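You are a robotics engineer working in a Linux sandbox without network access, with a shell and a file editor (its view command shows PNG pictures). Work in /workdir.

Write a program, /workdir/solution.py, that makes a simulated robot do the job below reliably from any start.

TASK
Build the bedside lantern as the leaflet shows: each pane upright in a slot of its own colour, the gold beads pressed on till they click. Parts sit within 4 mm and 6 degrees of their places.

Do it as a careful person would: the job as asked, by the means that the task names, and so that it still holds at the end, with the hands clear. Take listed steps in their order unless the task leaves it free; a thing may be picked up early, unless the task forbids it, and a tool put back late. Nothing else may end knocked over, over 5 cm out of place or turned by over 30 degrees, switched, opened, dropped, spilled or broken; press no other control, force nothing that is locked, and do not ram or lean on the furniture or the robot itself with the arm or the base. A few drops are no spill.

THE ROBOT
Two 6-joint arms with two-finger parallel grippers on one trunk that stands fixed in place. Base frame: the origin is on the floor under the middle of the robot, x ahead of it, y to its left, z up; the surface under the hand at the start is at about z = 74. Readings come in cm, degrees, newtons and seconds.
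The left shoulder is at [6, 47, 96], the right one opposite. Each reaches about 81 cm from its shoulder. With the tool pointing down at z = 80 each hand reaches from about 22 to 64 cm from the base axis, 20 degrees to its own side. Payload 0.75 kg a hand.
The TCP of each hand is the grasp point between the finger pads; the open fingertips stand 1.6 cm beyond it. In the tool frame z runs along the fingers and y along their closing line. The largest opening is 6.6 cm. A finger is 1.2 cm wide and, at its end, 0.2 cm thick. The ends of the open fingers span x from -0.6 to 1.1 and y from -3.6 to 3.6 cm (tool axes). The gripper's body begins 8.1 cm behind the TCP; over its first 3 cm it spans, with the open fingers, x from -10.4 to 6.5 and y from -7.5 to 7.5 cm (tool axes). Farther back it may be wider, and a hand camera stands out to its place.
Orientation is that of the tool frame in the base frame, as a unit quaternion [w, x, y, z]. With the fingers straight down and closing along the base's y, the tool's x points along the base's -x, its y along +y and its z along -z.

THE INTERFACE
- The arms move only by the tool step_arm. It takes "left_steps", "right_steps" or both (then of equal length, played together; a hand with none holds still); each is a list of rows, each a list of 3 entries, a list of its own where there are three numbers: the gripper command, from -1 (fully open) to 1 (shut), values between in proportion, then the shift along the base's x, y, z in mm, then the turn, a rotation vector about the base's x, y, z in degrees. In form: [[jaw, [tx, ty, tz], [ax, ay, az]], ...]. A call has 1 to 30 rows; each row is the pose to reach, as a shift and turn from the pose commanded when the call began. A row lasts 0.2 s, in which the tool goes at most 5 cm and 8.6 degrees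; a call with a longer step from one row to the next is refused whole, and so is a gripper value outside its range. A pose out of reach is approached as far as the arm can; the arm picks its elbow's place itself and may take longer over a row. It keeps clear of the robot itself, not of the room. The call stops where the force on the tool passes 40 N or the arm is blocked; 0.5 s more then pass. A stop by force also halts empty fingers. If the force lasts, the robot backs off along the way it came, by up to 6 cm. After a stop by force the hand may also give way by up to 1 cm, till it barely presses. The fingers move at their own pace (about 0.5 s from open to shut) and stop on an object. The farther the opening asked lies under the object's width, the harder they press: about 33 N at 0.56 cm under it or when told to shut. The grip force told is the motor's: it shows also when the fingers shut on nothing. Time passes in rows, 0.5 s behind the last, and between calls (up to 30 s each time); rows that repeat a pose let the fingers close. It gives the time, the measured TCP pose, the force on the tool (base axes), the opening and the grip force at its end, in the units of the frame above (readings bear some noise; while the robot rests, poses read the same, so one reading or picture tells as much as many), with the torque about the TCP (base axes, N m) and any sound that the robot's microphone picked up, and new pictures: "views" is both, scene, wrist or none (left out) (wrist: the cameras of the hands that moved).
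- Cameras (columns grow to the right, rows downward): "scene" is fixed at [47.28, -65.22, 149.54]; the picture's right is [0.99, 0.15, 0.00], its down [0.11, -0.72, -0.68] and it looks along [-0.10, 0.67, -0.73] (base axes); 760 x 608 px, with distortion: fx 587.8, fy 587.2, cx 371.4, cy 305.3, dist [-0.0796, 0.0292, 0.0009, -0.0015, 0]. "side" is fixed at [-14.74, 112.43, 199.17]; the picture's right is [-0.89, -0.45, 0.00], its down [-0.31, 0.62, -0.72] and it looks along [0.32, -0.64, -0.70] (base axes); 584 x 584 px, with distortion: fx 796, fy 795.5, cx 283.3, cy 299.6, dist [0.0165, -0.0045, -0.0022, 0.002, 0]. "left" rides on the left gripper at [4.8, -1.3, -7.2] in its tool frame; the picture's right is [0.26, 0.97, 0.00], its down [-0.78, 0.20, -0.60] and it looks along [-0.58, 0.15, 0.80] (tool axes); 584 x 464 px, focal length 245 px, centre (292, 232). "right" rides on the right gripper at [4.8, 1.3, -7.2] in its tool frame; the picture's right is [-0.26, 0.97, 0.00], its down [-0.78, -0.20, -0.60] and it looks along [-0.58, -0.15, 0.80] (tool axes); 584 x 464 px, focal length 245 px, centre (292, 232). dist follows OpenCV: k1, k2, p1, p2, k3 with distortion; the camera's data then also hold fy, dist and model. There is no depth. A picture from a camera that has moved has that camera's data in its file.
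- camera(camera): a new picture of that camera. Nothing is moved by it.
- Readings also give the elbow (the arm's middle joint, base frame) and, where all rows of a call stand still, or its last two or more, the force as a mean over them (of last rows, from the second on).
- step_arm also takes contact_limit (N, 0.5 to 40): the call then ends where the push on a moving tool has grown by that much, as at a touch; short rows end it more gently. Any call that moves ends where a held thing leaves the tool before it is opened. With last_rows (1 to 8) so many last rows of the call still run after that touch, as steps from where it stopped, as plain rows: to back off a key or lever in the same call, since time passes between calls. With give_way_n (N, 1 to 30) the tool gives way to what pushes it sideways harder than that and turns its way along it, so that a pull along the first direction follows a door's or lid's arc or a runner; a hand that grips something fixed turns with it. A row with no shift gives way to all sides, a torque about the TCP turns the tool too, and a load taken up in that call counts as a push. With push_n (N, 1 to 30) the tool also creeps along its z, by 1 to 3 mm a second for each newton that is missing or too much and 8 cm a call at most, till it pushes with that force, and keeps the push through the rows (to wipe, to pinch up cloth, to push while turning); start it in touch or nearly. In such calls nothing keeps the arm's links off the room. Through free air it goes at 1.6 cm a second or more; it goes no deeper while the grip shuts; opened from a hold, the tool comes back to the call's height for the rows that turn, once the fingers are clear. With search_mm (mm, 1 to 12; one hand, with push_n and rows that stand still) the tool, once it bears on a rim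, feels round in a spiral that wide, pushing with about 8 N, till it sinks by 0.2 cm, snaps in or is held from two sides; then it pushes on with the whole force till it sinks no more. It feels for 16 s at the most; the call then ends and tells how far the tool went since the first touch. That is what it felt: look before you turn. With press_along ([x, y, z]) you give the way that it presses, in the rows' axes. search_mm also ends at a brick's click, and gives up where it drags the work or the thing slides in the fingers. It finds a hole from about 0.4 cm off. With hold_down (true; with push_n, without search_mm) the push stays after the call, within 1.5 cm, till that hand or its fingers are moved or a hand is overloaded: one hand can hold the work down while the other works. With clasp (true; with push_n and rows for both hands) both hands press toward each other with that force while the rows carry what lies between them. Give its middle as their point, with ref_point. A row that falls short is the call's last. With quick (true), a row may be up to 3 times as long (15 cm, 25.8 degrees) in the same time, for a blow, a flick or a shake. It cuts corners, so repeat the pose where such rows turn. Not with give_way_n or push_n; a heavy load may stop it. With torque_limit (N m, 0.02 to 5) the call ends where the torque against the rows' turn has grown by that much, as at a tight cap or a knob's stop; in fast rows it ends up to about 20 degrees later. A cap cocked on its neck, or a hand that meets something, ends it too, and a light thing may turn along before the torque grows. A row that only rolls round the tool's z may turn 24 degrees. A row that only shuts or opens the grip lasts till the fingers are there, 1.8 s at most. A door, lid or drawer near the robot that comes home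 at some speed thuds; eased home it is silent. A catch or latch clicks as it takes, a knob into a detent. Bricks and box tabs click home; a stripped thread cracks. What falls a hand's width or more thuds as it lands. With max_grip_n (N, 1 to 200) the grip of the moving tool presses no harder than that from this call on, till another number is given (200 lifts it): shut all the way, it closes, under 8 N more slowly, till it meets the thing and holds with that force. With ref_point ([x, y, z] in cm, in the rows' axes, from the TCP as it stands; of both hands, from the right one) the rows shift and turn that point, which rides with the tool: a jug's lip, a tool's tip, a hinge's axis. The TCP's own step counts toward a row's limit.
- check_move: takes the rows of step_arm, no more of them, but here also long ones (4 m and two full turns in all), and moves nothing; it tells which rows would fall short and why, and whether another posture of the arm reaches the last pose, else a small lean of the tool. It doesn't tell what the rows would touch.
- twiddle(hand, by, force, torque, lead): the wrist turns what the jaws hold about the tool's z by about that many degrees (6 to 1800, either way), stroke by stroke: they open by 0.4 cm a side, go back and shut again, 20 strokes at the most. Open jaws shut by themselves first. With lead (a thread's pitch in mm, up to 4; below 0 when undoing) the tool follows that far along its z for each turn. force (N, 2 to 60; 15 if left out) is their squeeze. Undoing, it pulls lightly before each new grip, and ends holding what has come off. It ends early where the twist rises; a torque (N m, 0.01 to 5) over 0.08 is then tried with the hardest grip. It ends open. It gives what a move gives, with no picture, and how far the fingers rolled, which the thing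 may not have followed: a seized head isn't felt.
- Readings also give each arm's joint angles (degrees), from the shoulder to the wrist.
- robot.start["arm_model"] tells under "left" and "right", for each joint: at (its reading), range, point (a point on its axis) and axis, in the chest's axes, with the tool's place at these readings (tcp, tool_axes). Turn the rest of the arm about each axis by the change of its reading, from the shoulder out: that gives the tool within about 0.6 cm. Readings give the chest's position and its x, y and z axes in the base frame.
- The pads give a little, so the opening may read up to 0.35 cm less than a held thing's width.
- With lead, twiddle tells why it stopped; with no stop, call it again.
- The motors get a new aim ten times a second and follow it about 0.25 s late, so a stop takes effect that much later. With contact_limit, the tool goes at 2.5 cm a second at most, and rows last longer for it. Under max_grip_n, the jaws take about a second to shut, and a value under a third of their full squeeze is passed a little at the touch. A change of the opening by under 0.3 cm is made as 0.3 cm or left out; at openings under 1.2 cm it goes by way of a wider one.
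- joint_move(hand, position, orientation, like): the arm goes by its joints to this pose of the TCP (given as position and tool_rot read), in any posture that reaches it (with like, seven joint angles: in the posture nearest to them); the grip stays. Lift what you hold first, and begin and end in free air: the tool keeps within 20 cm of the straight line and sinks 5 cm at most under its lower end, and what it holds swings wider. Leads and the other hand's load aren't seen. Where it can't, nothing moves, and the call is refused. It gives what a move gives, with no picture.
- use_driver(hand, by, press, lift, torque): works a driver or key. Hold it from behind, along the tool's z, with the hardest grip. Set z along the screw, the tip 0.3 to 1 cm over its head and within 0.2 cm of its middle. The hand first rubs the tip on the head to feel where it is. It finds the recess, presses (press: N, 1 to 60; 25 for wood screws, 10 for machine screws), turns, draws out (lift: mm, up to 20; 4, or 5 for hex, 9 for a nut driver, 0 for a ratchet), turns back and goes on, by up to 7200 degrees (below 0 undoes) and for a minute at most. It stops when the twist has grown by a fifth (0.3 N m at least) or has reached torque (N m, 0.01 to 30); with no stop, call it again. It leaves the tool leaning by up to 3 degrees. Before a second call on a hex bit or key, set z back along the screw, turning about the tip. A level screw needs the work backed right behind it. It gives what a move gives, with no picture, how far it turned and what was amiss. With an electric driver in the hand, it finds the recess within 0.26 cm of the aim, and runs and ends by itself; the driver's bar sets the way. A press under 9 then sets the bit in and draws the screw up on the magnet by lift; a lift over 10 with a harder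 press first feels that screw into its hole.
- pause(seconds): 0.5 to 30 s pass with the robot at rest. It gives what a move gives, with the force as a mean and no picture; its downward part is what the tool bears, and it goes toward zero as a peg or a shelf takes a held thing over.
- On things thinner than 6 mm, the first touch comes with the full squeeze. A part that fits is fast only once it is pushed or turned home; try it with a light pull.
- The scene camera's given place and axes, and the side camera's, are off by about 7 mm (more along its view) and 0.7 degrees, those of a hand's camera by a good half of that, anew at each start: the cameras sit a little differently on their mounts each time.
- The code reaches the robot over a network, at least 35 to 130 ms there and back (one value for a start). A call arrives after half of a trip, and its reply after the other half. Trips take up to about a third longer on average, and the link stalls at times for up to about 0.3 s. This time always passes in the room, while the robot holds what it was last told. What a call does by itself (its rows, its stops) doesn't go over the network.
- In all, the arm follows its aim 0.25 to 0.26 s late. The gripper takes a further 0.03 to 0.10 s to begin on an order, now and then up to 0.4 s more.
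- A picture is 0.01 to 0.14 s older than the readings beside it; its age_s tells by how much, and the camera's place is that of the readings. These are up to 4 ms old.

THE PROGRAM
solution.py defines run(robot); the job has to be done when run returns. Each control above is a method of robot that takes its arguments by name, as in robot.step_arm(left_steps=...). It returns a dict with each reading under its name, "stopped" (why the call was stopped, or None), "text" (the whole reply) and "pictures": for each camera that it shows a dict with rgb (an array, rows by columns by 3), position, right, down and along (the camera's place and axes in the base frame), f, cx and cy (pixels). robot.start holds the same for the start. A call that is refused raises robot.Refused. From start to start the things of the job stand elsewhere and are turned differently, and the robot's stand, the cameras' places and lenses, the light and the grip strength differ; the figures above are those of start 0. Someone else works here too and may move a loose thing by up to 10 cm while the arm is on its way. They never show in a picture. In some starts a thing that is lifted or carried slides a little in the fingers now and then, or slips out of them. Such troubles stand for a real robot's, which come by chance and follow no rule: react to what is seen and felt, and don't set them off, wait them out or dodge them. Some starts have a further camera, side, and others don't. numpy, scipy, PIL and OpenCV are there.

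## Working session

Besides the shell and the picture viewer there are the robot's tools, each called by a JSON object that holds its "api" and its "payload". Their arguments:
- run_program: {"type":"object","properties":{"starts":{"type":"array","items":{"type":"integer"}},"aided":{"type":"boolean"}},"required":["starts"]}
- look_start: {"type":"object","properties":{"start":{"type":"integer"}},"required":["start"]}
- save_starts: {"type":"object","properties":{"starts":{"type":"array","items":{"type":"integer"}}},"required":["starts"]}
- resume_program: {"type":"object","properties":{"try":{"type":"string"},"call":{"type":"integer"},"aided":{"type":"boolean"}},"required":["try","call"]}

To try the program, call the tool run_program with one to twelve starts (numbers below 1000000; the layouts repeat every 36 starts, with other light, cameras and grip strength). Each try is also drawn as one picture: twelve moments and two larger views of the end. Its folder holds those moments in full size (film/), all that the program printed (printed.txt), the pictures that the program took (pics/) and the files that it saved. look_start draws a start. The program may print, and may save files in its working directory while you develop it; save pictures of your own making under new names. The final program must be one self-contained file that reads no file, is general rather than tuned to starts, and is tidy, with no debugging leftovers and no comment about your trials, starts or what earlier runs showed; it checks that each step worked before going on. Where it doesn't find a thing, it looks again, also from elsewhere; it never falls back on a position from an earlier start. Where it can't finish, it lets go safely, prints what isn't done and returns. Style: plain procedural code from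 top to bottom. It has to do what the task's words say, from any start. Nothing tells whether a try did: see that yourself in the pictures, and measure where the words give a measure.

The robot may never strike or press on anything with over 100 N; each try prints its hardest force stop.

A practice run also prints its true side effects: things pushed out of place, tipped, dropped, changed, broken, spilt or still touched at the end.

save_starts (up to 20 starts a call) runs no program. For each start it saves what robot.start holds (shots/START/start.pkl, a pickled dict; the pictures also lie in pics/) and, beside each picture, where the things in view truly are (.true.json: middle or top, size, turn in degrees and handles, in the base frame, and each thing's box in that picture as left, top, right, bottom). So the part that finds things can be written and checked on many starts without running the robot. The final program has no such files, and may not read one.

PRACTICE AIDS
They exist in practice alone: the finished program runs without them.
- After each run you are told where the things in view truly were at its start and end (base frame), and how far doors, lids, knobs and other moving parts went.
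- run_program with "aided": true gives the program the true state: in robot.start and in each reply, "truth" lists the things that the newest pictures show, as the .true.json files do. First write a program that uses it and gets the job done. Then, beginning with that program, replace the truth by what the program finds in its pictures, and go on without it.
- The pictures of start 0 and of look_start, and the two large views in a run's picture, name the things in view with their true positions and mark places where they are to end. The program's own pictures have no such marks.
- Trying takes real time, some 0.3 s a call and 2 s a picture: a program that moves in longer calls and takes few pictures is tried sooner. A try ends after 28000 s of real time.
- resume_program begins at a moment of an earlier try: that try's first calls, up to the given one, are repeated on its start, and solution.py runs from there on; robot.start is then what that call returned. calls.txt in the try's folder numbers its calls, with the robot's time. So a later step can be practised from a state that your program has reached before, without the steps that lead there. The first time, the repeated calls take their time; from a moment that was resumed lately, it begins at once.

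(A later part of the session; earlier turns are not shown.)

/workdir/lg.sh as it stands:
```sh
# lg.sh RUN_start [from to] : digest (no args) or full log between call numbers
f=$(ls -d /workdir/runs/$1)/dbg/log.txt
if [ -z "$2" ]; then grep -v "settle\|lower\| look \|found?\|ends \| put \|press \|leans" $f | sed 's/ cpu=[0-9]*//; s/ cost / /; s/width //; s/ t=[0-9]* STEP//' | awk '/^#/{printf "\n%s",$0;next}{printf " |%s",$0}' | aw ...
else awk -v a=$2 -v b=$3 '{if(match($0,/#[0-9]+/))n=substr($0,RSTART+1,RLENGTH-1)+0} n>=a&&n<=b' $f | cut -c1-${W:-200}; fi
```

```bash
cd /workdir && cat src/g_look.py && cat src/f_model.py
```

```text
# ---------------------------------------------------------------- matching the model to a picture

GOOD_FIT = 0.33
SURE = 1.5  # the evidence from which it is taken as known which end of a bead has the hole
TIPPED = 4.8  # the lean at which a pane that has lost its balance comes to rest in its slot


def samples(world, view, wanted, spacing, most):
    """Edge samples of the wanted things, with how they move in the picture for each of the estimated errors."""
    names, bodies = scenery(world)
    camera = placed(world, view["camera"])
    s = edge_samples(view, camera, bodies, [names.index(name) for name in wanted], spacing, most)
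    if s is None:
        return None
    p = apply(inverse(camera), s["point"])
    pull = view["f"] / p[:, 2, None, None] * (camera[:3, :2].T - (p[:, :2] / p[:, 2:])[..., None] * camera[:3, 2])
    pull = np.concatenate([pull, np.radians(np.cross(s["point"][:, None], pull))], axis=2)
    s["slope"], own = np.zeros((len(p), 2, len(world["error"]))), motion(world, view["camera"])
    for b in np.unique(s["body"]):
        s["slope"][s["body"] == b] = pull[s["body"] == b] @ (motion(world, names[b]) - own)
    s["across"], s["name"] = np.einsum("ni,nij->nj", s["normal"], s["slope"]), np.array(names)[s["body"]]
    return s


def sweep(world, view, wanted):
    """Tries many errors within the model's doubt and keeps those that suit the picture best; returns their score."""
    s = samples(world, view, wanted, 4.0, max(120 // len(wanted), 60))
    if s is None:
        return 0.0
    s = {key: v[::1 + len(v) // 200] for key, v in s.items()}
    variance, shapes = np.linalg.eigh(s["across"] @ world["cov"] @ s["across"].T)
    variance, shapes = np.maximum(variance[-7:], 1e-6), shapes[:, -7:]
    modes, sizes = world["cov"] @ s["across"].T @ shapes / np.sqrt(variance), np.sqrt(variance / len(shapes))
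    moves = (s["slope"] @ modes).reshape(-1, len(sizes)).T
    width = float(np.clip(np.round(sizes[-1] / 4), 1.5, 5))
    count = int(np.clip(4 * np.prod(np.maximum(2.5 * sizes / width, 1)), 60, 4000))
    tries = np.vstack([0 * sizes, 1.3 * world["random"].normal(size=(count, len(sizes))) * (sizes > 0.3 * width)])
    for width in (width, max(0.7 * width, 1.5), max(0.45 * width, 1.5), 1.5):
        pixels = s["pixel"] + (tries @ moves).reshape(len(tries), -1, 2)
        scores = edge_scores(view, s, pixels, s["normal"], width) * np.exp(-0.008 * np.sum(tries ** 2, axis=1))
        best = tries[np.argsort(-scores)[:6]]
        steps = world["random"].normal(size=(30, *best.shape)) * np.minimum(0.55 * width / sizes, 0.5)
        tries = np.vstack([best, *(best + steps)])
    world["error"] += modes @ best[0]
    return scores.max() * min(len(s["pixel"]) / 10, 1)


def absorb(world, view, wanted):
    """Corrects the model by the edges of the wanted things. Returns for each (how well it fits, its count of samples)."""
    prior, cov, fits = world["error"].copy(), world["cov"], {}
    if wanted:
        sweep(world, view, wanted)
    for reach, widths in ((5, (2.5, 2.5, 2, 1.5, 1.2)), (3, (1.2, 1, 0.9, 0.8))):
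        s = samples(world, view, wanted, 3.0, 300)
        if s is None:
            world["error"] = prior
            return fits
        J, start = s["across"], world["error"].copy()
        offsets, likely = edge_candidates(view, s, reach)
        doubt, counts = np.sqrt(np.sum(J @ cov * J, axis=1) + 0.8 ** 2), np.bincount(s["body"])[s["body"]]
        for width in widths:
            width = np.minimum(width, doubt)
            near = likely * np.exp(-0.5 * ((offsets - (J @ (world["error"] - start))[:, None]) / width[:, None]) ** 2)
            total = near.sum(1)
            match, target = total / (total + 0.2), np.sum(near * offsets, axis=1) / (total + 1e-9)
            weighted = J.T * (match / width ** 2 / (1 + counts / 40))
            after = np.linalg.solve(np.eye(len(cov)) + cov @ (weighted @ J), cov)
            world["error"] = prior + after @ (weighted @ (target + J @ (start - prior)))
        fits.update({name: (match[s["name"] == name].mean(), np.sum(s["name"] == name)) for name in map(str, set(s["name"]))})
        wanted = [name for name in wanted if name in fits and fits[name][0] > GOOD_FIT and fits[name][1] >= 8]
    if wanted:
        world["cov"] = (after + after.T) / 2
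    else:
        world["error"] = prior
    return fits


def hunt(world, view, name, parent, guesses, doubt, along=()):
    """Puts a thing at the best of several guessed poses, each tried with some leeway; returns the score."""
    def put_at(T, leeway):
        set_frame(world, name, parent, T, np.zeros(6), known=True)
        add_doubt(world, name, leeway, placed(world, parent) @ shift(apply(T, middle_of(world, name))))

    error, results = world["error"].copy(), []
    for T in guesses:
        put_at(T, doubt)
        results.append((sweep(world, view, [name, *along]), relative(world, name, parent)))
        world["error"] = error.copy()
    score, T = max(results, key=lambda result: result[0])
    put_at(T, np.minimum(doubt, spread(1.0, 8.0)))
    return score


def allow_slip(world, name, amount):
    """Allows for a thing having slid by about this much: in the fingers, in its seat or on the board."""
    parent = world["frames"][name]["parent"]
    if parent in HANDS:
        add_doubt(world, name, amount * spread((1, 0.06, 1), (0.9, 14, 0.9)), placed(world, parent) @ shift(0.3, 0, 1.0))
    elif parent == "plinth":
        add_doubt(world, name, amount * spread((0.3, 0.3, 0.2), 5))
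    else:
        add_doubt(world, name, amount * spread((1, 1, 0.05), (0.5, 0.5, 8)), shift(centre(world, name)))


def poor(fit):
    return fit is not None and fit[0] < GOOD_FIT and fit[1] >= 14


def good(fit):
    return fit is not None and fit[0] > 0.42 and fit[1] >= 12


def amiss(fit, least):
    """Whether a fit is hardly better than chance although at least so many samples are in view."""
    return fit is not None and fit[0] < 0.2 and fit[1] >= least


def joint_fit(fits, names):
    """The fit of several things taken together."""
    shares, counts = np.reshape([fits[name] for name in names if name in fits], (-1, 2)).T
    return shares @ counts / max(counts.sum(), 1), counts.sum()


def study(world, view, unsure=()):
    """Matches first the things that have lain still, which fixes the camera, then each thing that may have moved."""
    alone = [name for name in things(world) if name in unsure or world["frames"][name]["parent"] in HANDS]
    still, before = [name for name in things(world) if name not in alone], remember(world)
    fits = absorb(world, view, still)
    if poor(fits.get("board")):
        first = remember(world)
        restore(world, before)
        add_doubt(world, "board", spread((0.3, 0.3, 0.05), (0.1, 0.1, 0.8)))
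        add_doubt(world, world["frames"][view["camera"]]["parent"] or "board", spread(0.15, 0.4))
        again = absorb(world, view, still)
        if good(again.get("board")) and joint_fit(again, still)[0] > joint_fit(fits, still)[0] + 0.1:
            fits = again
        else:
            restore(world, first)
    for name in alone:
        fits.update(absorb(world, view, [name]))
    for name in slotted_panes(world):
        if name in fits and not (world["frames"][name]["checked"] and good(fits[name])):
            fits.update(weigh_leans(world, view, name))
    for name, fit in fits.items():
        frame = world["frames"][name]
        if frame["kind"] == "bead" and frame["parent"] != "plinth" and (frame["evidence"] < 2 * SURE or not good(fit) or name in alone):
            fits[name] = fit = weigh_ends(world, view, name) or fit
        if poor(fit) and name != "board" and (name in alone or fit[1] >= 40):
            before = remember(world)
            allow_slip(world, name, 0.8 if name in alone else 0.4)
            fit = absorb(world, view, [name]).get(name)
            if good(fit):
                fits[name] = fit
            else:
                restore(world, before)
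    return fits


def lean_score(world, view, name, lean):
    """Gives a pane this lean in its slot; returns how well the edges that a lean would shift match, and their count."""
    frame = world["frames"][name]
    set_frame(world, name, "plinth", frame["seat"]["pose"] @ turn("y", lean), spread(0.06, 0.7))
    s, axis = samples(world, view, [name], 3.0, 200), frame["slot"].start + 4
    telling = [] if s is None else np.flatnonzero(np.abs(s["across"][:, axis]) * TIPPED > 2.5)
    if len(telling) == 0:
        return 0.0, 0
    s = {key: v[telling] for key, v in s.items()}
    pixels = s["pixel"] + np.multiply.outer([-0.6, 0, 0.6], s["slope"][:, :, axis])
    return edge_scores(view, s, pixels, s["normal"], 1.5).max(), len(telling)


def weigh_leans(world, view, name):
    """Tests whether a pane in a slot is upright or has tipped to either side. If the picture shows clearly that the
    model has it wrong, corrects the model and returns the new fits."""
    before, leans = remember(world), (-TIPPED, 0, TIPPED)
    scores, counts = np.transpose([lean_score(world, view, name, lean) for lean in leans])
    restore(world, before)
    best = scores.argmax()
    if counts[best] < 20 or counts.min() < 14 or scores[best] < max(0.35, 2.2 * np.median(scores)):
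        return {}
    world["frames"][name]["checked"] = True
    if abs(leans[best] - lean_of(world, name)) < 0.65 * TIPPED:
        return {}
    DEBUG("tipped", name, view["camera"], counts, scores)
    lean_score(world, view, name, leans[best])
    return absorb(world, view, [name])


def weigh_ends(world, view, name):
    """Tests for the hole in the end of a bead that faces the camera. If the model has the bead the wrong way round by
    all the evidence so far, turns it and returns its new fit."""
    frame, before, doubt = world["frames"][name], remember(world), spread(0.12, (6, 6, 0))
    facing = unit(middle_of(world, name) - relative(world, view["camera"], name)[:3, 3])[2]
    if abs(facing) < 0.45:
        return None
    T = relative(world, name, frame["parent"])
    turned = T @ shift(0, 0, BEAD_LENGTH) @ turn("x", 180)
    set_frame(world, name, frame["parent"], T if facing > 0 else turned, doubt)
    absorb(world, view, [name])
    s = samples(world, view, [name], 2.0, 300)
    restore(world, before)
    if s is None or np.sum(s["part"] == 1) < 10 or np.sum(s["part"] == 0) < 10:
        return None
    offsets, likely = edge_candidates(view, s, 3)
    match = 1 - 0.2 / (0.2 + np.sum(likely * np.exp(-0.5 * (offsets / 0.8) ** 2), axis=1))
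    outline, rim = match[s["part"] == 0], match[s["part"] == 1]
    vote = np.clip(rim.mean() - 0.15, -0.15, 0.3) * min(len(rim), 30) * (facing - 0.3 * np.sign(facing))
    evidence = min(frame["evidence"], 2 * SURE) + vote * (outline.mean() > 0.35)
    DEBUG("ends", name, view["camera"], (facing, rim.mean(), len(rim), outline.mean()), evidence)
    frame["evidence"] = abs(evidence)
    if evidence >= 0:
        return None
    set_frame(world, name, frame["parent"], turned, doubt)
    return absorb(world, view, [name]).get(name)


# ---------------------------------------------------------------- finding things

def open_ground(world, view):
    """The picture's colours without their cast, and how far each is from the bare board or table expected there."""
    camera, (names, bodies) = placed(world, view["camera"]), scenery(world)
    pixels = np.stack(np.meshgrid(*(np.arange(1.5, size, 4) for size in view["size"])), axis=-1)
    _, which, part, _ = cast(bodies, camera[:3, 3], rays_through(view, camera, pixels.reshape(-1, 2)))
    ground = np.where(which == names.index("board"), part, -1).reshape(pixels.shape[:2])
    wood = look_up(view["tint"], pixels)[ground == 0]
    colours = view["tint"] - (np.median(wood, axis=0) - tint(WOOD) if len(wood) > 50 else 0)
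    ground = cv2.resize(ground.astype(np.float32), tuple(map(int, view["size"])), interpolation=cv2.INTER_NEAREST)
    unlike = np.where(ground > 0, colour_distance(colours, CLOTH), colour_distance(colours, WOOD))
    return colours, unlike * (cv2.erode(ground, np.ones((5, 5))) >= 0)


def colour_distance(colours, rgb):
    return np.min([np.linalg.norm(colours - tint(shade * np.array(rgb)), axis=-1) for shade in (1.2, 0.9, 0.65, 0.45)], axis=0)


def colour_spots(world, view, ground, kind):
    """The rays, in the board's frame, to patches of the kind's colour that the model does not explain; largest first."""
    colours, unlike = ground
    mask = (colour_distance(colours, KINDS[kind]["colour"]) < np.minimum(0.8 * unlike - 0.03, 0.35)).astype(np.uint8)
    _, _, stats, centres = cv2.connectedComponentsWithStats(cv2.morphologyEx(mask, cv2.MORPH_CLOSE, np.ones((3, 3))))
    camera = relative(world, view["camera"], "board")
    rays, eye = rays_through(view, camera, centres[1:]), camera[:3, 3]
    distance = (eye[2] - 1.0) / np.maximum(-rays[:, 2], 0.01)
    spots, area = eye + rays * distance[:, None], stats[1:, cv2.CC_STAT_AREA] * (distance / view["f"]) ** 2
    outline = np.prod(np.sort(np.ptp(KINDS[kind]["shape"]["points"], axis=0))[1:])
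    fair = (area > 0.12 * outline) & (area < 2.5 * outline) & (distance < 0.2 * view["f"])
    fair &= (np.abs(spots[:, 0] + 4) < 22) & (np.abs(spots[:, 1]) < 56)
    return [(eye, rays[k]) for k in np.argsort(-area) if fair[k]]


def ground_height(x, y):
    """Height of the board or table at a place in the board's frame."""
    return 0.0 if BOARD_X[0] < x < BOARD_X[1] and BOARD_Y[0] < y < BOARD_Y[1] else -BOARD_THICKNESS


def resting_guesses(world, name, eye, ray):
    """Poses in the board's frame in which the thing could rest with its middle on the ray; a long thing may slope."""
    kind, guesses = kind_of(world, name), []
    slopes = list(shift(0, 0, 1.4) @ turn("y", [-14, 14]) @ kind["rests"][0]) if is_long(world, name) else []
    for rest in kind["rests"] + slopes:
        height = apply(rest, middle_of(world, name))[2]
        x, y, _ = eye + ray * (height - eye[2]) / ray[2]
        x, y, z = eye + ray * (height + ground_height(x, y) - eye[2]) / ray[2]
        yaws = np.arange(0, kind["period"], 20) if rest[2, 2] > 0.5 else np.arange(0, 360, 30)
        guesses += list(shift(x, y, z - height) @ turn("z", yaws) @ rest)
    return guesses


def confirm(world, view, name, guesses, doubt, place=None):
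    """Accepts the best of the guessed poses for a missing thing if the picture bears it out; returns whether it does."""
    before = remember(world)
    score = hunt(world, view, name, place["parent"] if place else "board", guesses, doubt)
    fit, count = absorb(world, view, [name]).get(name, (0, 0))
    middles = np.array([centre(world, other) for other in things(world, world["frames"][name]["kind"])])
    twins = np.linalg.norm(middles - centre(world, name), axis=1) < 1.5
    DEBUG(name, view["camera"], score, fit, count, centre(world, name))
    if count >= 14 and good((fit, count)) and (score + fit) / 2 > 0.36 + 1.2 / np.sqrt(count) and twins.sum() == 1:
        world["frames"][name].update(sightings=0, misses=0, inspections=0, seat=place)
        if place is None:
            world["frames"][name].update(fast=False, evidence=0, shunned=0)
        return True
    restore(world, before)
    return False


def discover(world, view):
    """Looks in a studied picture for the things whose place is not known: in their last seats, then by their colours.

    The candle has nearly the colour of the table, so until it has been handled its shape is tried all over the board.
    """
    for name in missing(world):
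        frame = world["frames"][name]
        if frame["seat"] is not None and occupant(world, frame["seat"]) is None:
            confirm(world, view, name, [frame["pose"]], spread(0.1, (2, 3, 1)), frame["seat"])
    for y in range(-40, 41, 4):
        if missing(world, "candle"):
            confirm(world, view, "candle", shift(np.arange(-17, 12, 4), y), spread((1.6, 1.6, 0.03), 0.3))
    ground = None
    for kind in dict.fromkeys(world["frames"][name]["kind"] for name in missing(world)):
        if kind == "bead" and missing(world, "plinth") + missing(world, "roof") or kind == "candle" and not world["begun"]:
            continue
        ground = ground or open_ground(world, view)
        leeway = 0.3 + 0.12 * np.ptp(KINDS[kind]["shape"]["points"], axis=0).max()
        for eye, ray in colour_spots(world, view, ground, kind)[:8]:
            for name in missing(world, kind)[:1]:
                rocking = 5.0 if is_long(world, name) else 0.3
                doubt = spread((leeway, leeway, 0.1 * rocking), (rocking, rocking, 10))
                if confirm(world, view, name, resting_guesses(world, name, eye, ray), doubt):
                    ground = open_ground(world, view)


def find_base(world, view, base):
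    """Looks for the board or the plinth, with all that stands on it, round the place where it was."""
    before, parent, along = remember(world), world["frames"][base]["parent"], riders(world, base)
    guesses = [shift(x, y) @ relative(world, base, parent) for x in range(-9, 10, 3) for y in range(-9, 10, 3)]
    hunt(world, view, base, parent, guesses, spread((1.3, 1.3, 0.03), (0.3, 0.3, 12 if parent else 5)), along)
    T, doubt = relative(world, base, parent), spread((0.3, 0.3, 0.03), (0.3, 0.3, 3))
    score = hunt(world, view, base, parent, [T], doubt, along)
    unturned = remember(world)
    if parent and hunt(world, view, base, parent, T @ turn("z", [-60, 60]), doubt, along) < 1.15 * score:
        restore(world, unturned)
    fits = absorb(world, view, [base, *along])
    DEBUG(base, view["camera"], score, *fits.get(base, (0, 0)), placed(world, base)[:3, 3])
    if not good(fits.get(base)) or fits[base][1] < 60:
        restore(world, before)
        return False
    print(f"The {base} has moved.")
    world["order"] = []
    return True


def lay_out(world, view):
    """Enters the kit in the model and finds the board by the posts and panes that stand on it."""
    set_frame(world, "board", None, np.eye(4), np.zeros(6), kind="board", known=True)
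    for k in range(6):
        set_frame(world, f"post {k}", "board", POST_STANDS[k], spread((0.04, 0.04, 0.02), (0.3, 0.3, 0)),
                  kind="post", known=True, seat=STANDS["post"][k])
        set_frame(world, f"pane {k}", "board", PANE_STANDS[k], spread((0.04, 0.1, 0.02), (0.2, 2.5, 0.5)),
                  kind=STAND_COLOURS[k] + " pane", known=True, seat=STANDS["pane"][k])
    for name in ["plinth", "roof", "candle"] + [f"bead {k}" for k in range(6)]:
        set_frame(world, name, "board", np.eye(4), np.zeros(6), kind=name.split()[0], known=False)
    guesses = [shift(x, y, TABLE_HEIGHT + BOARD_THICKNESS) for x in range(38, 71, 8) for y in range(-20, 29, 8)]
    return hunt(world, view, "board", None, guesses, spread((3, 3, 0.2), (0.1, 0.1, 2.5)), riders(world, "board"))


# ---------------------------------------------------------------- the model: frames whose errors are estimated together

def spread(lengths, angles):
    return np.concatenate([np.broadcast_to(lengths, 3), np.broadcast_to(angles, 3)])


SWAY = spread(0.05, 0.12)


def set_frame(world, name, parent, T, doubt, **facts):
    """Hangs a frame, new or not, on a parent; doubt is the spread of its pose, about its own axes."""
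    if name not in world["frames"]:
        count = len(world["error"])
        world["frames"][name] = {"slot": slice(count, count + 6), "seat": None, "fast": False, "sightings": 0, "misses": 0,
                                 "evidence": 0, "inspections": 0, "checked": False, "clicked": False,
                                 "mendings": 0, "shunned": 0}
        world["error"], world["cov"] = np.pad(world["error"], (0, 6)), np.pad(world["cov"], (0, 6))
    frame = world["frames"][name]
    frame.update(parent=parent, pose=T, **facts)
    world["error"][frame["slot"]] = world["cov"][frame["slot"]] = world["cov"][:, frame["slot"]] = 0
    world["cov"][frame["slot"], frame["slot"]] = np.diag(np.square(doubt))


def add_doubt(world, name, doubt, pivot=None):
    """Allows for a further motion of a frame, about the axes of the pivot (a pose in the room) if there is one."""
    slot = world["frames"][name]["slot"]
    root = np.diag(doubt) if pivot is None else carry_over(inverse(placed(world, name)) @ pivot) * doubt
    world["cov"][slot, slot] += root @ root.T


def arm_frames(world, hand, joints):
    """Where the joints and the tool truly are when the joints read like this."""
    offsets = world["error"][world["frames"][hand + " joints"]["slot"]]
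    base = placed(world, hand + " base")
    return [base @ T for T in chain(joints + offsets)]


def joints_for(world, hand, T):
    """The joint readings at which the tool truly has this pose."""
    sway, offsets = (world["error"][world["frames"][name]["slot"]] for name in (hand, hand + " joints"))
    return solve_joints(inverse(placed(world, hand + " base")) @ T @ inverse(twist(sway))) - offsets


def placed(world, name):
    """The pose of a frame in the room, as best known."""
    if name is None:
        return np.eye(4)
    frame = world["frames"][name]
    above = arm_frames(world, name, world[name]["joints"])[6] if name in HANDS else placed(world, frame["parent"])
    return above @ frame["pose"] @ twist(world["error"][frame["slot"]])


def motion(world, name):
    """How the frame moves in the room (as a twist) for each of the estimated errors."""
    if name is None:
        return np.zeros((6, len(world["error"])))
    frame = world["frames"][name]
    M = motion(world, frame["parent"])
    M[:, frame["slot"]] = carry_over(placed(world, name))
    if name in HANDS:
        joints = zip(arm_frames(world, name, world[name]["joints"]), JOINT_AXES)
        M[:, world["frames"][name + " joints"]["slot"]] = np.transpose(
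            [carry_over(T)[:, 3 + "xyz".index(axis)] for T, axis in joints])
    return M


def things(world, kind=""):
    """Names of the things of a kind whose place is known."""
    return [name for name, frame in world["frames"].items() if frame.get("known") and frame["kind"].endswith(kind)]


def missing(world, kind=""):
    return [name for name, frame in world["frames"].items() if frame.get("known") is False and frame["kind"].endswith(kind)]


def riders(world, base):
    """The things that stand on the board or on the plinth and move with it."""
    return [name for name in things(world) if world["frames"][name]["parent"] in (base, "plinth")]


def slotted_panes(world):
    return [name for name in things(world, "pane") if world["frames"][name]["parent"] == "plinth"]


def occupant(world, place):
    return next((name for name in things(world) if world["frames"][name]["seat"] is place), None)


def kind_of(world, name):
    return KINDS[world["frames"][name]["kind"]]


def middle_of(world, name):
    """The middle of a thing, in its own frame."""
    points = kind_of(world, name)["shape"]["points"]
    return (points.min(0) + points.max(0)) / 2


def is_long(world, name):
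    return middle_of(world, name)[2] > 5


def centre(world, name):
    """The middle of a thing, in the room."""
    return apply(placed(world, name), middle_of(world, name))


def relative(world, name, other):
    """The pose of a frame as seen from another."""
    return inverse(placed(world, other)) @ placed(world, name)


def seat_pose(world, place):
    return placed(world, place["parent"]) @ place["pose"]


def lean_of(world, name):
    """How far a pane leans outward in its slot."""
    return np.degrees((inverse(seat_pose(world, world["frames"][name]["seat"])) @ placed(world, name))[0, 2])


def overhang(world, name):
    """How far the top of a pane in a slot is from where it would be if the pane were upright."""
    return PANE_HEIGHT * np.radians(lean_of(world, name))


def remember(world):
    return world["error"].copy(), world["cov"].copy(), {name: dict(frame) for name, frame in world["frames"].items()}


def restore(world, memory):
    world["error"], world["cov"] = memory[0].copy(), memory[1].copy()
    for name, frame in memory[2].items():
        world["frames"][name].update(frame)


def other_bodies(world, name):
    """The shapes and poses of the known things but one."""
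    return [(kind_of(world, other)["shape"], placed(world, other)) for other in things(world) if other != name]


def scenery(world):
    """The names of the known things, and their shapes and poses followed by those of the arms."""
    names, bodies = things(world), other_bodies(world, None)
    for hand in HANDS:
        tool, links = placed(world, hand), arm_frames(world, hand, world[hand]["joints"])
        bodies += [(GRIPPER_SHAPE, tool), (LINK_SHAPE, links[1]), (LINK_SHAPE, links[2])]
        bodies += [(finger, tool @ shift(0, side * world[hand]["gap"] / 2)) for finger, side in zip(FINGER_SHAPES, (1, -1))]
    return names, bodies


def take_readings(world, reply):
    """Notes the arms' readings; the part of a hand's error that comes from play in the joints changes as they move."""
    for hand in HANDS:
        arm, (w, x, y, z) = world[hand], reply[hand + "_tool_rot"]
        read = pose(Rotation.from_quat([x, y, z, w]).as_matrix(), reply[hand + "_position"] - SHOULDER[hand])
        joints = solve_joints(read)
        moved = np.abs(joints - arm.get("joints", joints)).max()
        if moved > 0.1:
            kept, slot = 0.85 * np.exp(-moved / 20), world["frames"][hand]["slot"]
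            world["error"][slot] *= kept
            world["cov"][slot] *= kept
            world["cov"][:, slot] *= kept
            add_doubt(world, hand, SWAY * np.sqrt(1 - kept ** 2))
        arm.update(read=read, joints=joints, gap=reply[hand + "_grip_width"], force=np.array(reply[hand + "_contact_force"]))


def new_world(robot):
    world = {"robot": robot, "frames": {}, "error": np.zeros(0), "cov": np.zeros((0, 0)), "order": [],
             "begun": False, "judged": np.zeros(3), "random": np.random.default_rng(1)}
    for hand in HANDS:
        world[hand] = {"jaw": -1.0, "holds": None}
        set_frame(world, hand + " base", None, shift(SHOULDER[hand]), spread(0.4, 0.6))
        set_frame(world, hand + " joints", None, np.eye(4), (1.2, 1.2, 1.5, 3.0, 2.0, 3.0))
        set_frame(world, hand, hand + " base", np.eye(4), SWAY)
    take_readings(world, robot.start)
    for hand in HANDS:
        world[hand]["command"] = world[hand]["read"]
    for camera, picture in robot.start["pictures"].items():
        stated = prepare(picture)["stated"]
        if camera in HANDS:
            set_frame(world, camera + " camera", camera, inverse(placed(world, camera)) @ stated, spread(0.35, 0.45))
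        else:
            set_frame(world, camera + " camera", None, stated, spread((0.6, 0.6, 1.2), 0.7))
    return world
```

```bash
cd /workdir && sh lg.sh 051_start64 560 620 | grep -v " lean" | head -70; cat vl.py | head -40
```

```text
  #563 look right n1 mean 0.55 roof 0.55/129 d[ 0. -0.  0.] sd 0.06
  #564 look left  n12 mean 0.58 roof 0.55/164 d[-0.02  0.   -0.02] sd 0.04 LOW post 3 0.25/57 LOW post 5 0.29/33
    settle [-0.01 -0.06  0.1 ]
   #565 lower 2.02 stalls 0 F [-3.8 -6.1  0.8]
   #566 lower 1.34 stalls 0 F [ 0.  -0.5  1.2]
   #567 lower 0.91 stalls 0 F [1.3 0.9 1. ]
   #568 lower 0.34 stalls 0 F [-0.9 -1.8  0.4]
   #569 lower 0.07 stalls 0 F [-2.  -2.3  3.8]
   #570 lower 0.05 stalls 1 F [-4.3 -6.   3.3]
   #571 lower 0.05 stalls 2 F [-2.9 -7.1  4.2]
  #574 look right n3 mean 0.62
  #575 look left  n12 mean 0.52 LOW post 3 0.34/32 LOW post 5 0.10/19
 put roof [ 0.01 -0.02  0.03  0.06  0.06  0.08] plinth [-0.09 -0.03  0.02 -0.   -0.08 -0.33]
#575 t=858 cpu=40 STEP bead pin0
  #576 look scene n16 mean 0.60
 plan bead 3 cost 7.93 right width 1.75 tilt 30 -> spare[-18. -27.   0.]
    ends bead 3 right [-0.74  0.11 34.    0.15] 3.0
  #580 look right n6 mean 0.55 LOW plinth 0.35/49 LOW bead 3 0.28/65
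Trouble: the bead is not where it was.
#580 t=868 cpu=43 STEP bead pin0
    found? bead 3 scene 0.81 0.74/26 [33.55 14.16 75.17]
  #581 look scene n14 mean 0.59 LOW post 3 0.38/52
 inspect bead 3 left
 inspect bead 3 right
    ends bead 3 right [-0.85  0.   19.    0.44] 1.6
  #584 look right n12 mean 0.60 LOW bead 3 0.31/34
 plan bead 3 cost 8.04 right width 1.75 tilt 30 -> spare[-18. -27.   0.]
    ends bead 3 right [-0.75  0.06 34.    0.18] 1.6
  #588 look right n7 mean 0.50 LOW plinth 0.34/53 LOW bead 3 0.29/72
Trouble: the bead is not where it was.
#588 t=879 cpu=46 STEP bead pin0
    found? bead 3 scene 0.80 0.66/26 [33.55 14.13 75.18]
  #589 look scene n14 mean 0.59
 inspect bead 3 left
    ends bead 3 left  [-0.86  0.09 15.    0.29] 0.0
  #591 look left  n9 mean 0.59 LOW bead 3 0.26/28
 inspect bead 3 right
    ends bead 3 right [-0.85  0.   23.    0.65] 1.9
  #594 look right n8 mean 0.60 LOW bead 3 0.36/42
 plan bead 3 cost 7.96 right width 1.75 tilt 30 -> spare[-18. -27.   0.]
    ends bead 3 right [-0.73  0.09 34.    0.16] 1.9
  #598 look right n7 mean 0.53 LOW plinth 0.32/41 LOW bead 1 0.34/13 LOW bead 3 0.29/71
Trouble: the bead is not where it was.
#598 t=898 cpu=49 STEP bead pin0
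    found? bead 3 scene 0.80 0.69/26 [33.54 14.13 75.18]
  #599 look scene n14 mean 0.60
 inspect bead 3 left
    ends bead 3 left  [-0.86  0.   14.    0.76] 1.2
  #602 look left  n12 mean 0.63
 inspect bead 3 right
    ends bead 3 right [-0.86  0.   21.    0.69] 2.9
  #606 look right n3 mean 0.60
 plan bead 3 cost 8.00 right width 1.75 tilt 30 -> spare[-18. -27.   0.]
    ends bead 3 right [-0.74  0.15 34.    0.14] 2.9
  #612 look right n7 mean 0.55 LOW bead 1 0.34/13 LOW bead 3 0.28/70
Trouble: the bead is not where it was.
#612 t=934 cpu=52 STEP bead pin0
    found? bead 3 scene 0.81 0.69/26 [33.56 14.09 75.18]
  #613 look scene n15 mean 0.59 LOW pane 3 0.33/18
 inspect bead 3 left
  #615 look left  n11 mean 0.63 LOW bead 3 0.38/17
 inspect bead 3 right
 plan bead 3 cost 7.94 right width 1.75 tilt 30 -> spare[-18. -27.   0.]
    ends bead 3 right [-0.75  0.14 35.    0.17] 0.0
# python3 vl.py RUN CALL... : replays study() on these looks and draws overlays (option -z name: zoom on thing; -n no overlay)
from lib import *
import lib
exec(open('hooks.py').read().split('def DEBUG')[0],lib.__dict__); lib._D['dry']=True
def load_look(run,c):
    d=glob.glob(f'/workdir/runs/{run}*')[0]
    s,pic,cam,unsure=pickle.load(open(f'{d}/dbg/look{c:04d}.pkl','rb')); w=lib._unsnap(s)
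    num=lambda x:int(os.path.basename(x).split('_')[0])
    pics=sorted([x for x in glob.glob(f'{d}/pics/*.png') if num(x)>0],key=num)
    L=[int(l.split()[0]) for l in open(f'{d}/calls.txt') if l.split()[-1]=='camera']; f=[pics[L.index(c)-len(L)]]; assert cam.split()[0] in f[0]
    pic=dict(pic,rgb=cv2.imread(f[0])[...,::-1]); v=prepare(pic); v['camera']=cam
    return w,v,unsure
if __name__=='__main__':
    a=sys.argv[1:]; z=None; sc=1.0
    if '-z' in a: i=a.index('-z'); z=a[i+1]; del a[i:i+2]
    if '-s' in a: i=a.index('-s'); sc=float(a[i+1]); del a[i:i+2]
    plain='-n' in a; a=[x for x in a if x!='-n']
    ims=[]
    for c in a[1:]:
        plain=c.endswith('n'); c=c.rstrip('n'); w,v,unsure=load_look(a[0],int(c)); f=study(w,v,unsure); print(c,v['camera'],fs(f))
        k=3 if z else sc
        im=overlay(w,v,k,['board'][:0] or None) if not plain else None
        if plain:
            im=cv2.resize(np.clip(255*(v['rgb']/255)**.8,0,255).astype(np.uint8)[...,::-1],None,fx=k,fy=k,interpolation=cv2.INTER_CUBIC)
            if v['camera'][0] in 'lr': im=im[::-1,::-1].copy()
        if z:
            p=project(v,placed(w,v['camera']),apply(placed(w,z),middle_of(w,z)))[0]*k
            if v['camera'][0] in 'lr': p=np.array(im.shape[1::-1])-p
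            R=int(300*sc); im=np.pad(im,((2*R,2*R),(2*R,2*R),(0,0))); x,y=(np.clip(p,-R,np.array(im.shape[1::-1])-3*R)+2*R).astype(int); im=im[y-R:y+R,x-R:x+R].copy()
        cv2.putText(im,c,(4,16),0,.6,(255,255,255),2); ims.append(im)
    grid(ims,min(len(ims),2 if ims[0].shape[1]>500 else 3))
```

```bash
cd /workdir && export OMP_NUM_THREADS=1 OPENBLAS_NUM_THREADS=1 && python3 vl.py 051_start64 580n 580 584n 584 594n 594 -z "bead 3" -s 0.6 | cut -c1-200
```

```text
580 right camera bead0:0.65/32 bead1:0.56/15 bead3:0.28/65 board:0.66/163 pane3:0.81/7 plinth:0.35/49
580 right camera bead0:0.65/32 bead1:0.56/15 bead3:0.28/65 board:0.66/163 pane3:0.81/7 plinth:0.35/49
584 right camera bead0:0.75/32 bead1:0.61/15 bead2:0.69/16 bead3:0.31/34 board:0.69/249 candle:0.58/2 pane3:0.68/22 pane5:0.61/56 plinth:0.47/57 post0:0.68/15 post4:0.59/49 roof:0.49/2
584 right camera bead0:0.75/32 bead1:0.61/15 bead2:0.69/16 bead3:0.31/34 board:0.69/249 candle:0.58/2 pane3:0.68/22 pane5:0.61/56 plinth:0.47/57 post0:0.68/15 post4:0.59/49 roof:0.49/2
594 right camera bead0:0.72/49 bead1:0.56/25 bead2:0.70/32 bead3:0.36/42 board:0.64/248 plinth:0.66/89 post3:0.77/2 post5:0.39/30
594 right camera bead0:0.72/49 bead1:0.56/25 bead2:0.70/32 bead3:0.36/42 board:0.64/248 plinth:0.66/89 post3:0.77/2 post5:0.39/30
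```

```bash
cd /workdir && cat src/j_skills.py
```

```text
# ---------------------------------------------------------------- taking and placing

HOVER = 0.5
RELEASE = {"pane": 0.4, "bead": 0.6}  # lowering ends this high: a pane lands more squarely by itself, a bead has to be pressed


def clear_the_line(world, hand, line):
    """Parks the other hand if it stands in the way of these tool poses; returns the points that this arm sweeps."""
    swept, other = loaded_points(world, hand, joints_for(world, hand, line), WIDEST), OTHER[hand]
    if clearance(swept, loaded_points(world, other, world[other]["joints"])).min() < 3.7:
        park(world, other)
    return swept


def lose(world, name):
    """Notes that a thing is no longer in the hand or at its place."""
    set_frame(world, name, "board", relative(world, name, "board"), np.zeros(6), known=False, seat=None)
    for hand in HANDS:
        if world[hand]["holds"] == name:
            world[hand]["holds"] = None


def check_grip(world, hand):
    name, width = world[hand]["holds"], world[hand]["grip"]["width"]
    if not max(width - 0.6, 0.15) < world[hand]["gap"] < width + 0.5:
        lose(world, name)
        raise RuntimeError(f"the {world['frames'][name]['kind']} is not in the fingers")


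def grasp(world, hand, name, grip):
    """Comes down on a part and grips it; returns how far the hand must rise before it can travel."""
    kind, start = world["frames"][name]["kind"], placed(world, name)
    cost, rise = stances(world, height_maps(world, [name]), hand, kind, start, grip["tools"], grip["opening"])
    tool, rise = grip["tools"][cost.argmin()], max(rise[cost.argmin()], 5.0)
    line = shift(np.linspace(0, rise, 4)[:, None] * UP) @ start @ tool
    clear_the_line(world, hand, line)
    set_fingers(world, hand, grip["opening"])
    travel(world, hand, joints_for(world, hand, line[-1]))
    world["begun"] = True
    for height, leeway, tries in ((4.0, 0.3, 0), (1.6, 0.1, 1), (0.0, 0.1, 3)):
        glide(world, hand, shift(height * UP) @ placed(world, name) @ tool)
        allow_slip(world, name, leeway)
        fit = look(world, hand, [name]).get(name)
        if poor(fit) or name in missing(world):
            world["frames"][name]["known"] = False
            raise RuntimeError(f"the {kind} is not where it was")
        change = untwist(inverse(start) @ placed(world, name))
        if np.linalg.norm(change[:3]) > 0.8 or np.linalg.norm(change[3:]) > 15:
            raise RuntimeError(f"the {kind} lies otherwise than it seemed")
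        goal = shift(height * UP) @ placed(world, name) @ tool
        if height == 0 and (placed(world, hand) - goal)[2, 3] > 0.55:
            raise RuntimeError(f"the fingers met something beside the {kind}")
        settle(world, hand, goal, apply(inverse(tool), grip["point"]), 0.12, tries)
    set_fingers(world, hand, 0)
    pads = placed(world, hand) @ shift(apply(inverse(tool), grip["point"]))
    ideal = placed(world, hand) @ inverse(tool)
    askew = untwist(inverse(pads) @ placed(world, name) @ inverse(ideal) @ pads) * (1, 0, 1, 0, 1, 0)
    held = inverse(placed(world, hand)) @ pads @ twist(askew) @ inverse(pads) @ ideal
    set_frame(world, name, hand, held, spread(0.04, 0.5), seat=None, fast=False, clicked=False)
    world[hand].update(holds=name, grip=grip, tried=[])
    check_grip(world, hand)
    return rise


def bind(world, hand, place):
    """Notes that the held part belongs in the place where it is, turned as it is."""
    name = world[hand]["holds"]
    yaw = heading((inverse(seat_pose(world, place)) @ placed(world, name))[:3, 0])
    world[hand].update(place=place, turn=turn("z", yaw - wrap(yaw, kind_of(world, name)["period"])))


def pull_out(world, hand, height):
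    """Rights a part that is held in its seat, where it would wedge if it leant, and raises it slowly."""
    glide(world, hand, tool_at(world, hand, 0.1), 0.3)
    glide(world, hand, tool_at(world, hand, height), 0.3)


def take(world, hand, name, grip):
    """Grips a part and lifts it clear, making sure that the plinth does not come up with it."""
    place = world["frames"][name]["seat"]
    rise = grasp(world, hand, name, grip)
    if place and place["depth"]:
        bind(world, hand, place)
        pull_out(world, hand, place["depth"] + 0.3)
        if place["parent"] == "plinth" and amiss(look(world, hand).get("plinth"), 40):
            glide(world, hand, tool_at(world, hand, 0.1), 0.3)
            let_go(world, hand, rise, [hand], False, 0.3)
            raise RuntimeError("the part sticks in the plinth")
        rise -= place["depth"] + 0.3
    glide(world, hand, shift(rise * UP) @ placed(world, hand))
    see_load(world, hand, 0.25)


def see_load(world, hand, slip):
    """Checks that the part is still held and measures how it sits in the fingers."""
    check_grip(world, hand)
    allow_slip(world, world[hand]["holds"], slip)
    look(world, hand)


def foot(world, hand):
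    """The foot of the held part, in the hand's frame."""
    return relative(world, world[hand]["holds"], hand)[:3, 3]


def tool_at(world, hand, height):
    """The tool's pose when the held part is this high over the place that it is bound for."""
    arm = world[hand]
    return shift(height * UP) @ seat_pose(world, arm["place"]) @ arm["turn"] @ relative(world, hand, arm["holds"])


def check_course(world, hand, planned):
    """Raises if the held part or its place has shifted so far that the way must be planned anew."""
    change = untwist(inverse(planned) @ tool_at(world, hand, 0))
    if "plinth" in lost(world) or np.linalg.norm(change[:3]) > 1.2 or np.linalg.norm(change[3:]) > 8:
        raise RuntimeError("the part or its place has shifted")


def post_watcher(world, hand, swept):
    """Takes the other hand's camera to where it sees the held part go into its seat, across the fingers' plane."""
    name, place = world[hand]["holds"], world[hand]["place"]
    hover = tool_at(world, hand, place["depth"] + HOVER)
    heights = place["depth"] + HOVER + np.linspace(0, 2 * middle_of(world, name)[2], 5)
    points = seat_pose(world, place)[:3, 3] + np.outer(heights, UP)
    wish = (heading(hover[:3, 1]) + np.array([0, 180]), 30, 17, 0)
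    return go_and_see(world, OTHER[hand], points[1], wish, points, other_bodies(world, name) + [(GRIPPER_SHAPE, hover)], swept)


def aim(world, hand, cameras, planned):
    """Brings the held part's foot over the mouth of its seat, looking and correcting by turns."""
    place = world[hand]["place"]
    height = place["depth"] + HOVER
    glide(world, hand, tool_at(world, hand, height))
    for _ in range(3):
        settle(world, hand, tool_at(world, hand, height), foot(world, hand), place["slack"])
        check_grip(world, hand)
        allow_slip(world, world[hand]["holds"], 0.02)
        for camera in cameras:
            look(world, camera)
        check_course(world, hand, planned)
        if settle(world, hand, tool_at(world, hand, height), foot(world, hand), place["slack"], 0) < 1.3 * place["slack"]:
            break


def lower(world, hand, end):
    """Lowers the part in short steps until its foot is this high over its seat or it stalls; returns whether it is in."""
    point, stalls = foot(world, hand), 0

    def foot_height():
        return (apply(placed(world, hand), point) - apply(tool_at(world, hand, 0), point))[2]

    height = foot_height()
    while height > end + 0.1 and stalls < 2:
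        glide(world, hand, tool_at(world, hand, max(height - 0.35, end)), 0.3)
        stalls, height = stalls + (height - foot_height() < 0.1), foot_height()
        DEBUG("lower", hand, height, stalls)
    return height < end + 0.4


def press(world, hand):
    """Presses straight down, harder and harder, until a click is heard, and eases off."""
    glide(world, hand, tool_at(world, hand, 0.1), 0.3)
    start, per_newton, force = solve_joints(world[hand]["command"]), bearing(world, hand, foot(world, hand)), 0
    while not world["frames"][world[hand]["holds"]]["clicked"] and force < 30:
        force += 3
        play(world, hand, start + np.outer(force - np.array([2, 1, 0, 0]), per_newton))
        DEBUG("press", hand, force, apply(placed(world, hand), foot(world, hand)) - apply(tool_at(world, hand, 0), foot(world, hand)))
    play(world, hand, start + np.outer(np.arange(force, -2, -1), per_newton))


def note_touch(world):
    """After a touch on the lantern, its panes have to be seen anew."""
    for name in slotted_panes(world):
        world["frames"][name].update(checked=False, inspections=0)


def let_go(world, hand, rise, cameras, fast, plinth_slip=0.05):
    """Opens the fingers, takes the hand up, and checks that the part has stayed."""
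    arm = world[hand]
    name, place = arm["holds"], arm["place"]
    set_fingers(world, hand, arm["grip"]["opening"])
    arm["holds"] = None
    set_frame(world, name, place["parent"], place["pose"] @ arm["turn"], spread((0.05, 0.08, 0.07), (1.0, 2.5, 0.5)),
              seat=place, fast=fast, shunned=0)
    allow_slip(world, "plinth", plinth_slip)
    if place["parent"] == "plinth":
        note_touch(world)
    glide(world, hand, shift(max(rise - place["depth"], 4) * UP) @ placed(world, hand))
    fits = [look(world, camera, [name]).get(name) for camera in cameras]
    DEBUG("put", name, place)
    if not any(map(good, fits)) and any(map(poor, fits)):
        world["frames"][name]["known"] = False
        raise RuntimeError(f"the {world['frames'][name]['kind']} did not stay in its place")


def put(world, hand, place, final):
    """Carries the held part to a place, lowers it in under the eyes of both hands' cameras and lets go."""
    name = world[hand]["holds"]
    kind, depth = world["frames"][name]["kind"], place["depth"]
    cost, rise, turns = load_stances(world, height_maps(world), hand, place)
    world[hand].update(place=place, turn=turns[cost.argmin()])
    rise, entry = rise[cost.argmin()], seat_entry(world, place)
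    line = shift(np.linspace(0, 1, 4)[:, None] * (entry + rise * UP)) @ tool_at(world, hand, 0)
    swept = clear_the_line(world, hand, line)
    travel(world, hand, joints_for(world, hand, line[-1]))
    cameras = [hand, OTHER[hand]] if depth and post_watcher(world, hand, swept) else [hand]
    allow_slip(world, "plinth", 0.1)
    see_load(world, hand, 0.25)
    look(world, cameras[-1])
    check_course(world, hand, line[0])
    glide(world, hand, shift(0.4 * entry) @ tool_at(world, hand, depth + HOVER + 0.8))
    for _ in range(4):
        aim(world, hand, cameras, line[0])
        if lower(world, hand, RELEASE.get(kind.split()[-1], -0.07) if depth else -0.07):
            if kind == "bead" and final:
                press(world, hand)
            return let_go(world, hand, rise, cameras, final)
        print(f"The {kind} met the rim; aiming again.")
        allow_slip(world, name, 0.15)
        allow_slip(world, "plinth", 0.05)
    glide(world, hand, shift(entry) @ tool_at(world, hand, rise))
    world["frames"][name]["evidence"] = 0
    raise RuntimeError(f"the {kind} does not go in")


def press_again(world, hand, name, grip):
    """Takes hold of a bead on its pin and presses it once more."""
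    place = world["frames"][name]["seat"]
    rise = grasp(world, hand, name, grip)
    bind(world, hand, place)
    try:
        press(world, hand)
    finally:
        let_go(world, hand, rise, [hand], True)


def right_pane(world, name):
    """Stands a tipped pane up by sliding its top along under the fingertips; returns whether they can reach it."""
    frame, maps, (tools, costs) = world["frames"][name], height_maps(world, [name]), TOUCHES
    upright, askew = seat_pose(world, frame["seat"]), shift(overhang(world, name), 0) @ tools
    rated = np.array([[stances(world, maps, hand, frame["kind"], upright, T, 0) for T in (tools, askew)] for hand in HANDS])
    costs = costs + rated[:, :, 0].mean(1)
    arm, k = np.unravel_index(costs.argmin(), costs.shape)
    DEBUG("stroke", name, costs.min(), HANDS[arm], tools[k, :3, 2], lean_of(world, name))
    if np.isinf(costs.min()):
        return False
    hand, rise = HANDS[arm], max(rated[arm, :, 1, k].max(), 5.0)

    def tool(height):
        return seat_pose(world, frame["seat"]) @ shift(overhang(world, name), 0, height) @ tools[k]

    def see_lean(expected):
        set_frame(world, name, "plinth", frame["seat"]["pose"] @ turn("y", expected), spread(0.06, (0.5, 1.5, 0.5)))
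        note_touch(world)
        look(world, hand)
        DEBUG("lean", name, lean_of(world, name), apply(placed(world, hand), TIP) - apply(tool(0), TIP))

    clear_the_line(world, hand, tool(np.linspace(0, rise, 4)))
    set_fingers(world, hand, 0)
    travel(world, hand, joints_for(world, hand, tool(rise)))
    for height in (3.0, 0.6):
        glide(world, hand, tool(height))
        see_lean(lean_of(world, name))
    settle(world, hand, tool(0.6), TIP, 0.1)
    glide(world, hand, tool(-0.2), 0.3)
    see_lean(lean_of(world, name))
    for _ in range(3):
        if abs(lean_of(world, name)) > 0.5 and (apply(placed(world, hand), TIP) - apply(tool(0), TIP))[2] > -0.35:
            creep(world, hand, -overhang(world, name) * upright[:3, 0], 10, 4)
            see_lean(0)
    creep(world, hand, 0.5 * UP, 90)
    see_lean(lean_of(world, name))
    glide(world, hand, tool(rise))
    note_touch(world)
    return True


def drag_plinth(world, hand, grip, by):
    """Slides the plinth over the board, holding it by a socket."""
    rise = grasp(world, hand, "plinth", grip)
    try:
        glide(world, hand, shift(by) @ placed(world, hand), 0.4)
    finally:
        world[hand].update(place=seat("board", relative(world, "plinth", "board")), turn=np.eye(4))
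        let_go(world, hand, rise, [hand], False, 0.4)
```

View /workdir/v/a.png

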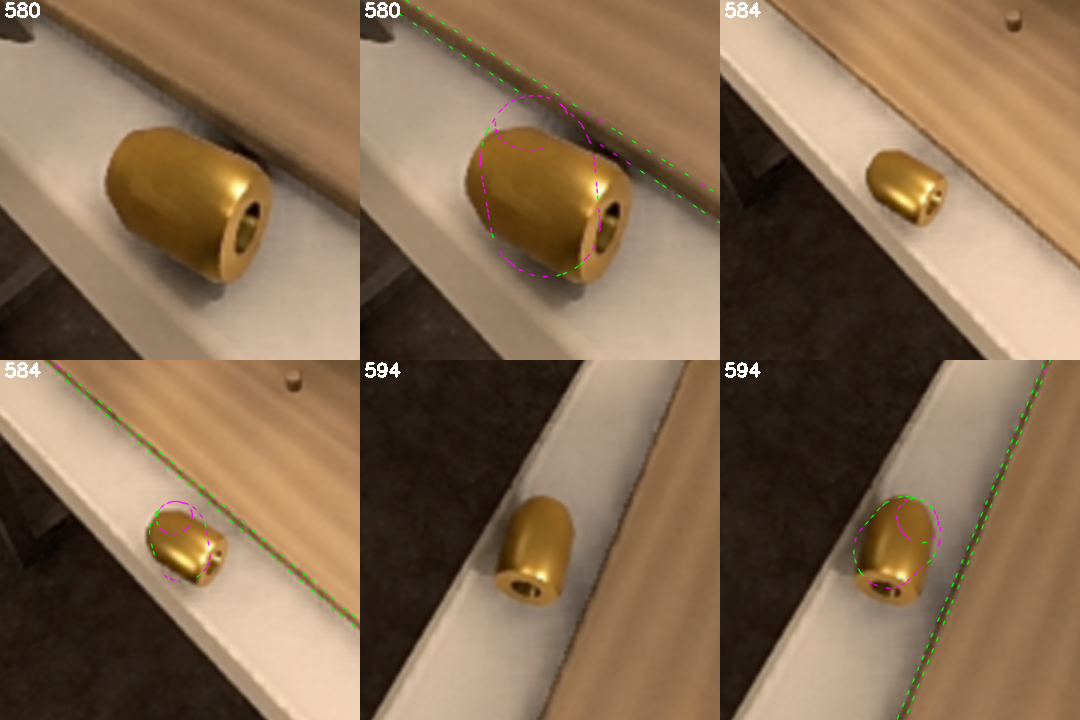

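```bash
cd /workdir && W=170 sh lg.sh 051_start67 488 545 | grep -v " lean\|settle" | head -70
```

```text
   #488 lower 0.25 stalls 0 F [-0.7 -0.2  1.3]
   #489 lower -0.01 stalls 0 F [0.6 1.7 4.5]
   #491 step_arm: heard: thud, thud
  #492 TIPPED pane 0 right camera [57. 51. 44.] [0.01 0.01 0.64]
  #492 TIPPED pane 1 right camera [ 92. 111. 117.] [0.62 0.09 0.11]
  #492 TIPPED pane 2 right camera [72. 72. 63.] [0.54 0.04 0.09]
  #492 look right n15 mean 0.57 LOW post 4 0.17/65
  #493 look left  n15 mean 0.60 LOW post 4 0.24/79
 put post 4 [0. 0. 0. 0. 0. 0.] plinth [-0.02 -0.04  0.01 -0.07 -0.05 -0.18]
Trouble: the post did not stay in its place.
#493 t=740 cpu=38 STEP post socket0
    found? post 4 scene 0.15 0.12/50 [39.75  4.08 83.65]
  #494 look scene n20 mean 0.57 LOW post 3 0.33/67
    ends bead 1 scene [ 0.86  0.   12.    0.01] 3.0
    found? post 4 scene 0.22 0.00/0 [40.02  4.21 83.65]
  #499 look scene n18 mean 0.53 LOW bead 1 0.01/31
    found? post 4 side  0.10 0.20/18 [39.79  3.97 83.69]
  #500 look side  n21 mean 0.54 LOW post 1 0.37/29 LOW post 0 0.34/28 LOW post 3 0.36/27 LOW bead 1 0.03/16 LOW pane 5 0.29/49
    ends bead 1 left  [ 0.57  0.   14.    0.01] 3.0
    found? post 4 left  0.21 0.36/71 [39.86  4.13 83.7 ]
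  #502 look left  n19 mean 0.58 LOW post 0 0.31/79 LOW bead 1 0.03/39
    found? post 4 left  0.29 0.42/89 [39.75  4.33 83.69]
  #504 look left  n18 mean 0.62
    found? post 4 left  0.22 0.23/41 [40.01  3.97 83.64]
  #506 look left  n18 mean 0.58 LOW post 3 0.31/132
    found? post 4 right 0.29 0.29/73 [40.06  4.07 83.78]
  #511 look right n18 mean 0.63 LOW post 1 0.38/51
    found? post 4 right 0.16 0.23/62 [40.31  4.3  83.81]
  #513 look right n16 mean 0.66
    ends bead 1 right [ 0.64  0.   23.    0.  ] 3.0
The bead is not where it was.
    found? post 4 right 0.25 0.29/85 [39.78  4.06 83.66]
    found? bead 1 right 0.21 0.46/20 [ 32.92 -24.24  75.52]
    found? bead 1 right 0.19 0.14/29 [37.73 33.59 75.49]
    found? bead 1 right 0.22 0.27/17 [ 33.68 -19.84  75.8 ]
    found? bead 1 right 0.17 0.02/31 [36.55 26.92 75.47]
    found? bead 1 right 0.19 0.27/35 [36.63 26.12 75.47]
    found? bead 1 right 0.29 0.33/29 [ 32.96 -11.38  75.49]
    found? bead 1 right 0.23 0.33/20 [ 33.84 -15.59  75.48]
  #515 look right n17 mean 0.57 LOW bead 1 0.00/63
    found? post 4 left  0.16 0.14/22 [39.78  4.15 83.62]
    found? bead 1 left  0.22 0.07/17 [36.61 27.1  75.46]
    found? bead 1 left  0.20 0.17/12 [52.12 42.84 75.78]
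    found? bead 1 left  0.12 0.02/8 [53.87 33.41 75.45]
    found? bead 1 left  0.20 0.03/14 [38.31 36.75 75.48]
    found? bead 1 left  0.16 0.08/18 [38.43 45.38 75.49]
    found? bead 1 left  0.20 0.10/13 [38.43 33.68 75.47]
  #519 look left  n12 mean 0.58 LOW pane 1 0.35/23
    found? post 4 left  0.00 0.00/0 [39.79  4.11 83.7 ]
    found? bead 1 left  0.16 0.02/15 [37.25 44.24 75.46]
    found? bead 1 left  0.16 0.15/25 [51.41 44.36 75.47]
    found? bead 1 left  0.24 0.01/10 [51.62 25.93 75.48]
    found? bead 1 left  0.17 0.33/15 [51.54 36.2  75.46]
    found? bead 1 left  0.16 0.18/20 [38.14 36.19 75.5 ]
  #521 look left  n6 mean 0.61
    found? post 4 left  0.00 0.00/0 [39.79  4.11 83.7 ]
    found? bead 1 left  0.20 0.30/52 [51.32 43.76 75.47]
  #523 look left  n16 mean 0.60
    found? post 4 left  0.00 0.00/0 [39.79  4.11 83.7 ]
  #525 look left  n16 mean 0.61 LOW pane 5 0.34/12
    found? post 4 left  0.00 0.00/0 [39.79  4.11 83.7 ]
    found? bead 1 left  0.16 0.16/21 [53.27 45.24 75.49]
    found? bead 1 left  0.14 0.00/21 [51.16 35.23 75.78]
    found? bead 1 left  0.19 0.14/20 [53.05 26.03 75.48]
  #527 look left  n10 mean 0.58
    found? post 4 left  0.22 0.16/65 [40.11  4.39 83.6 ]
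    found? bead 1 left  0.37 0.33/18 [ 33.52 -20.06  75.49]
    found? bead 1 left  0.31 0.09/17 [ 33.   -15.69  75.5 ]
    found? bead 1 left  0.28 0.27/21 [ 33.34 -11.12  75.52]
    found? bead 1 left  0.25 0.01/17 [51.38 25.55 75.47]
```

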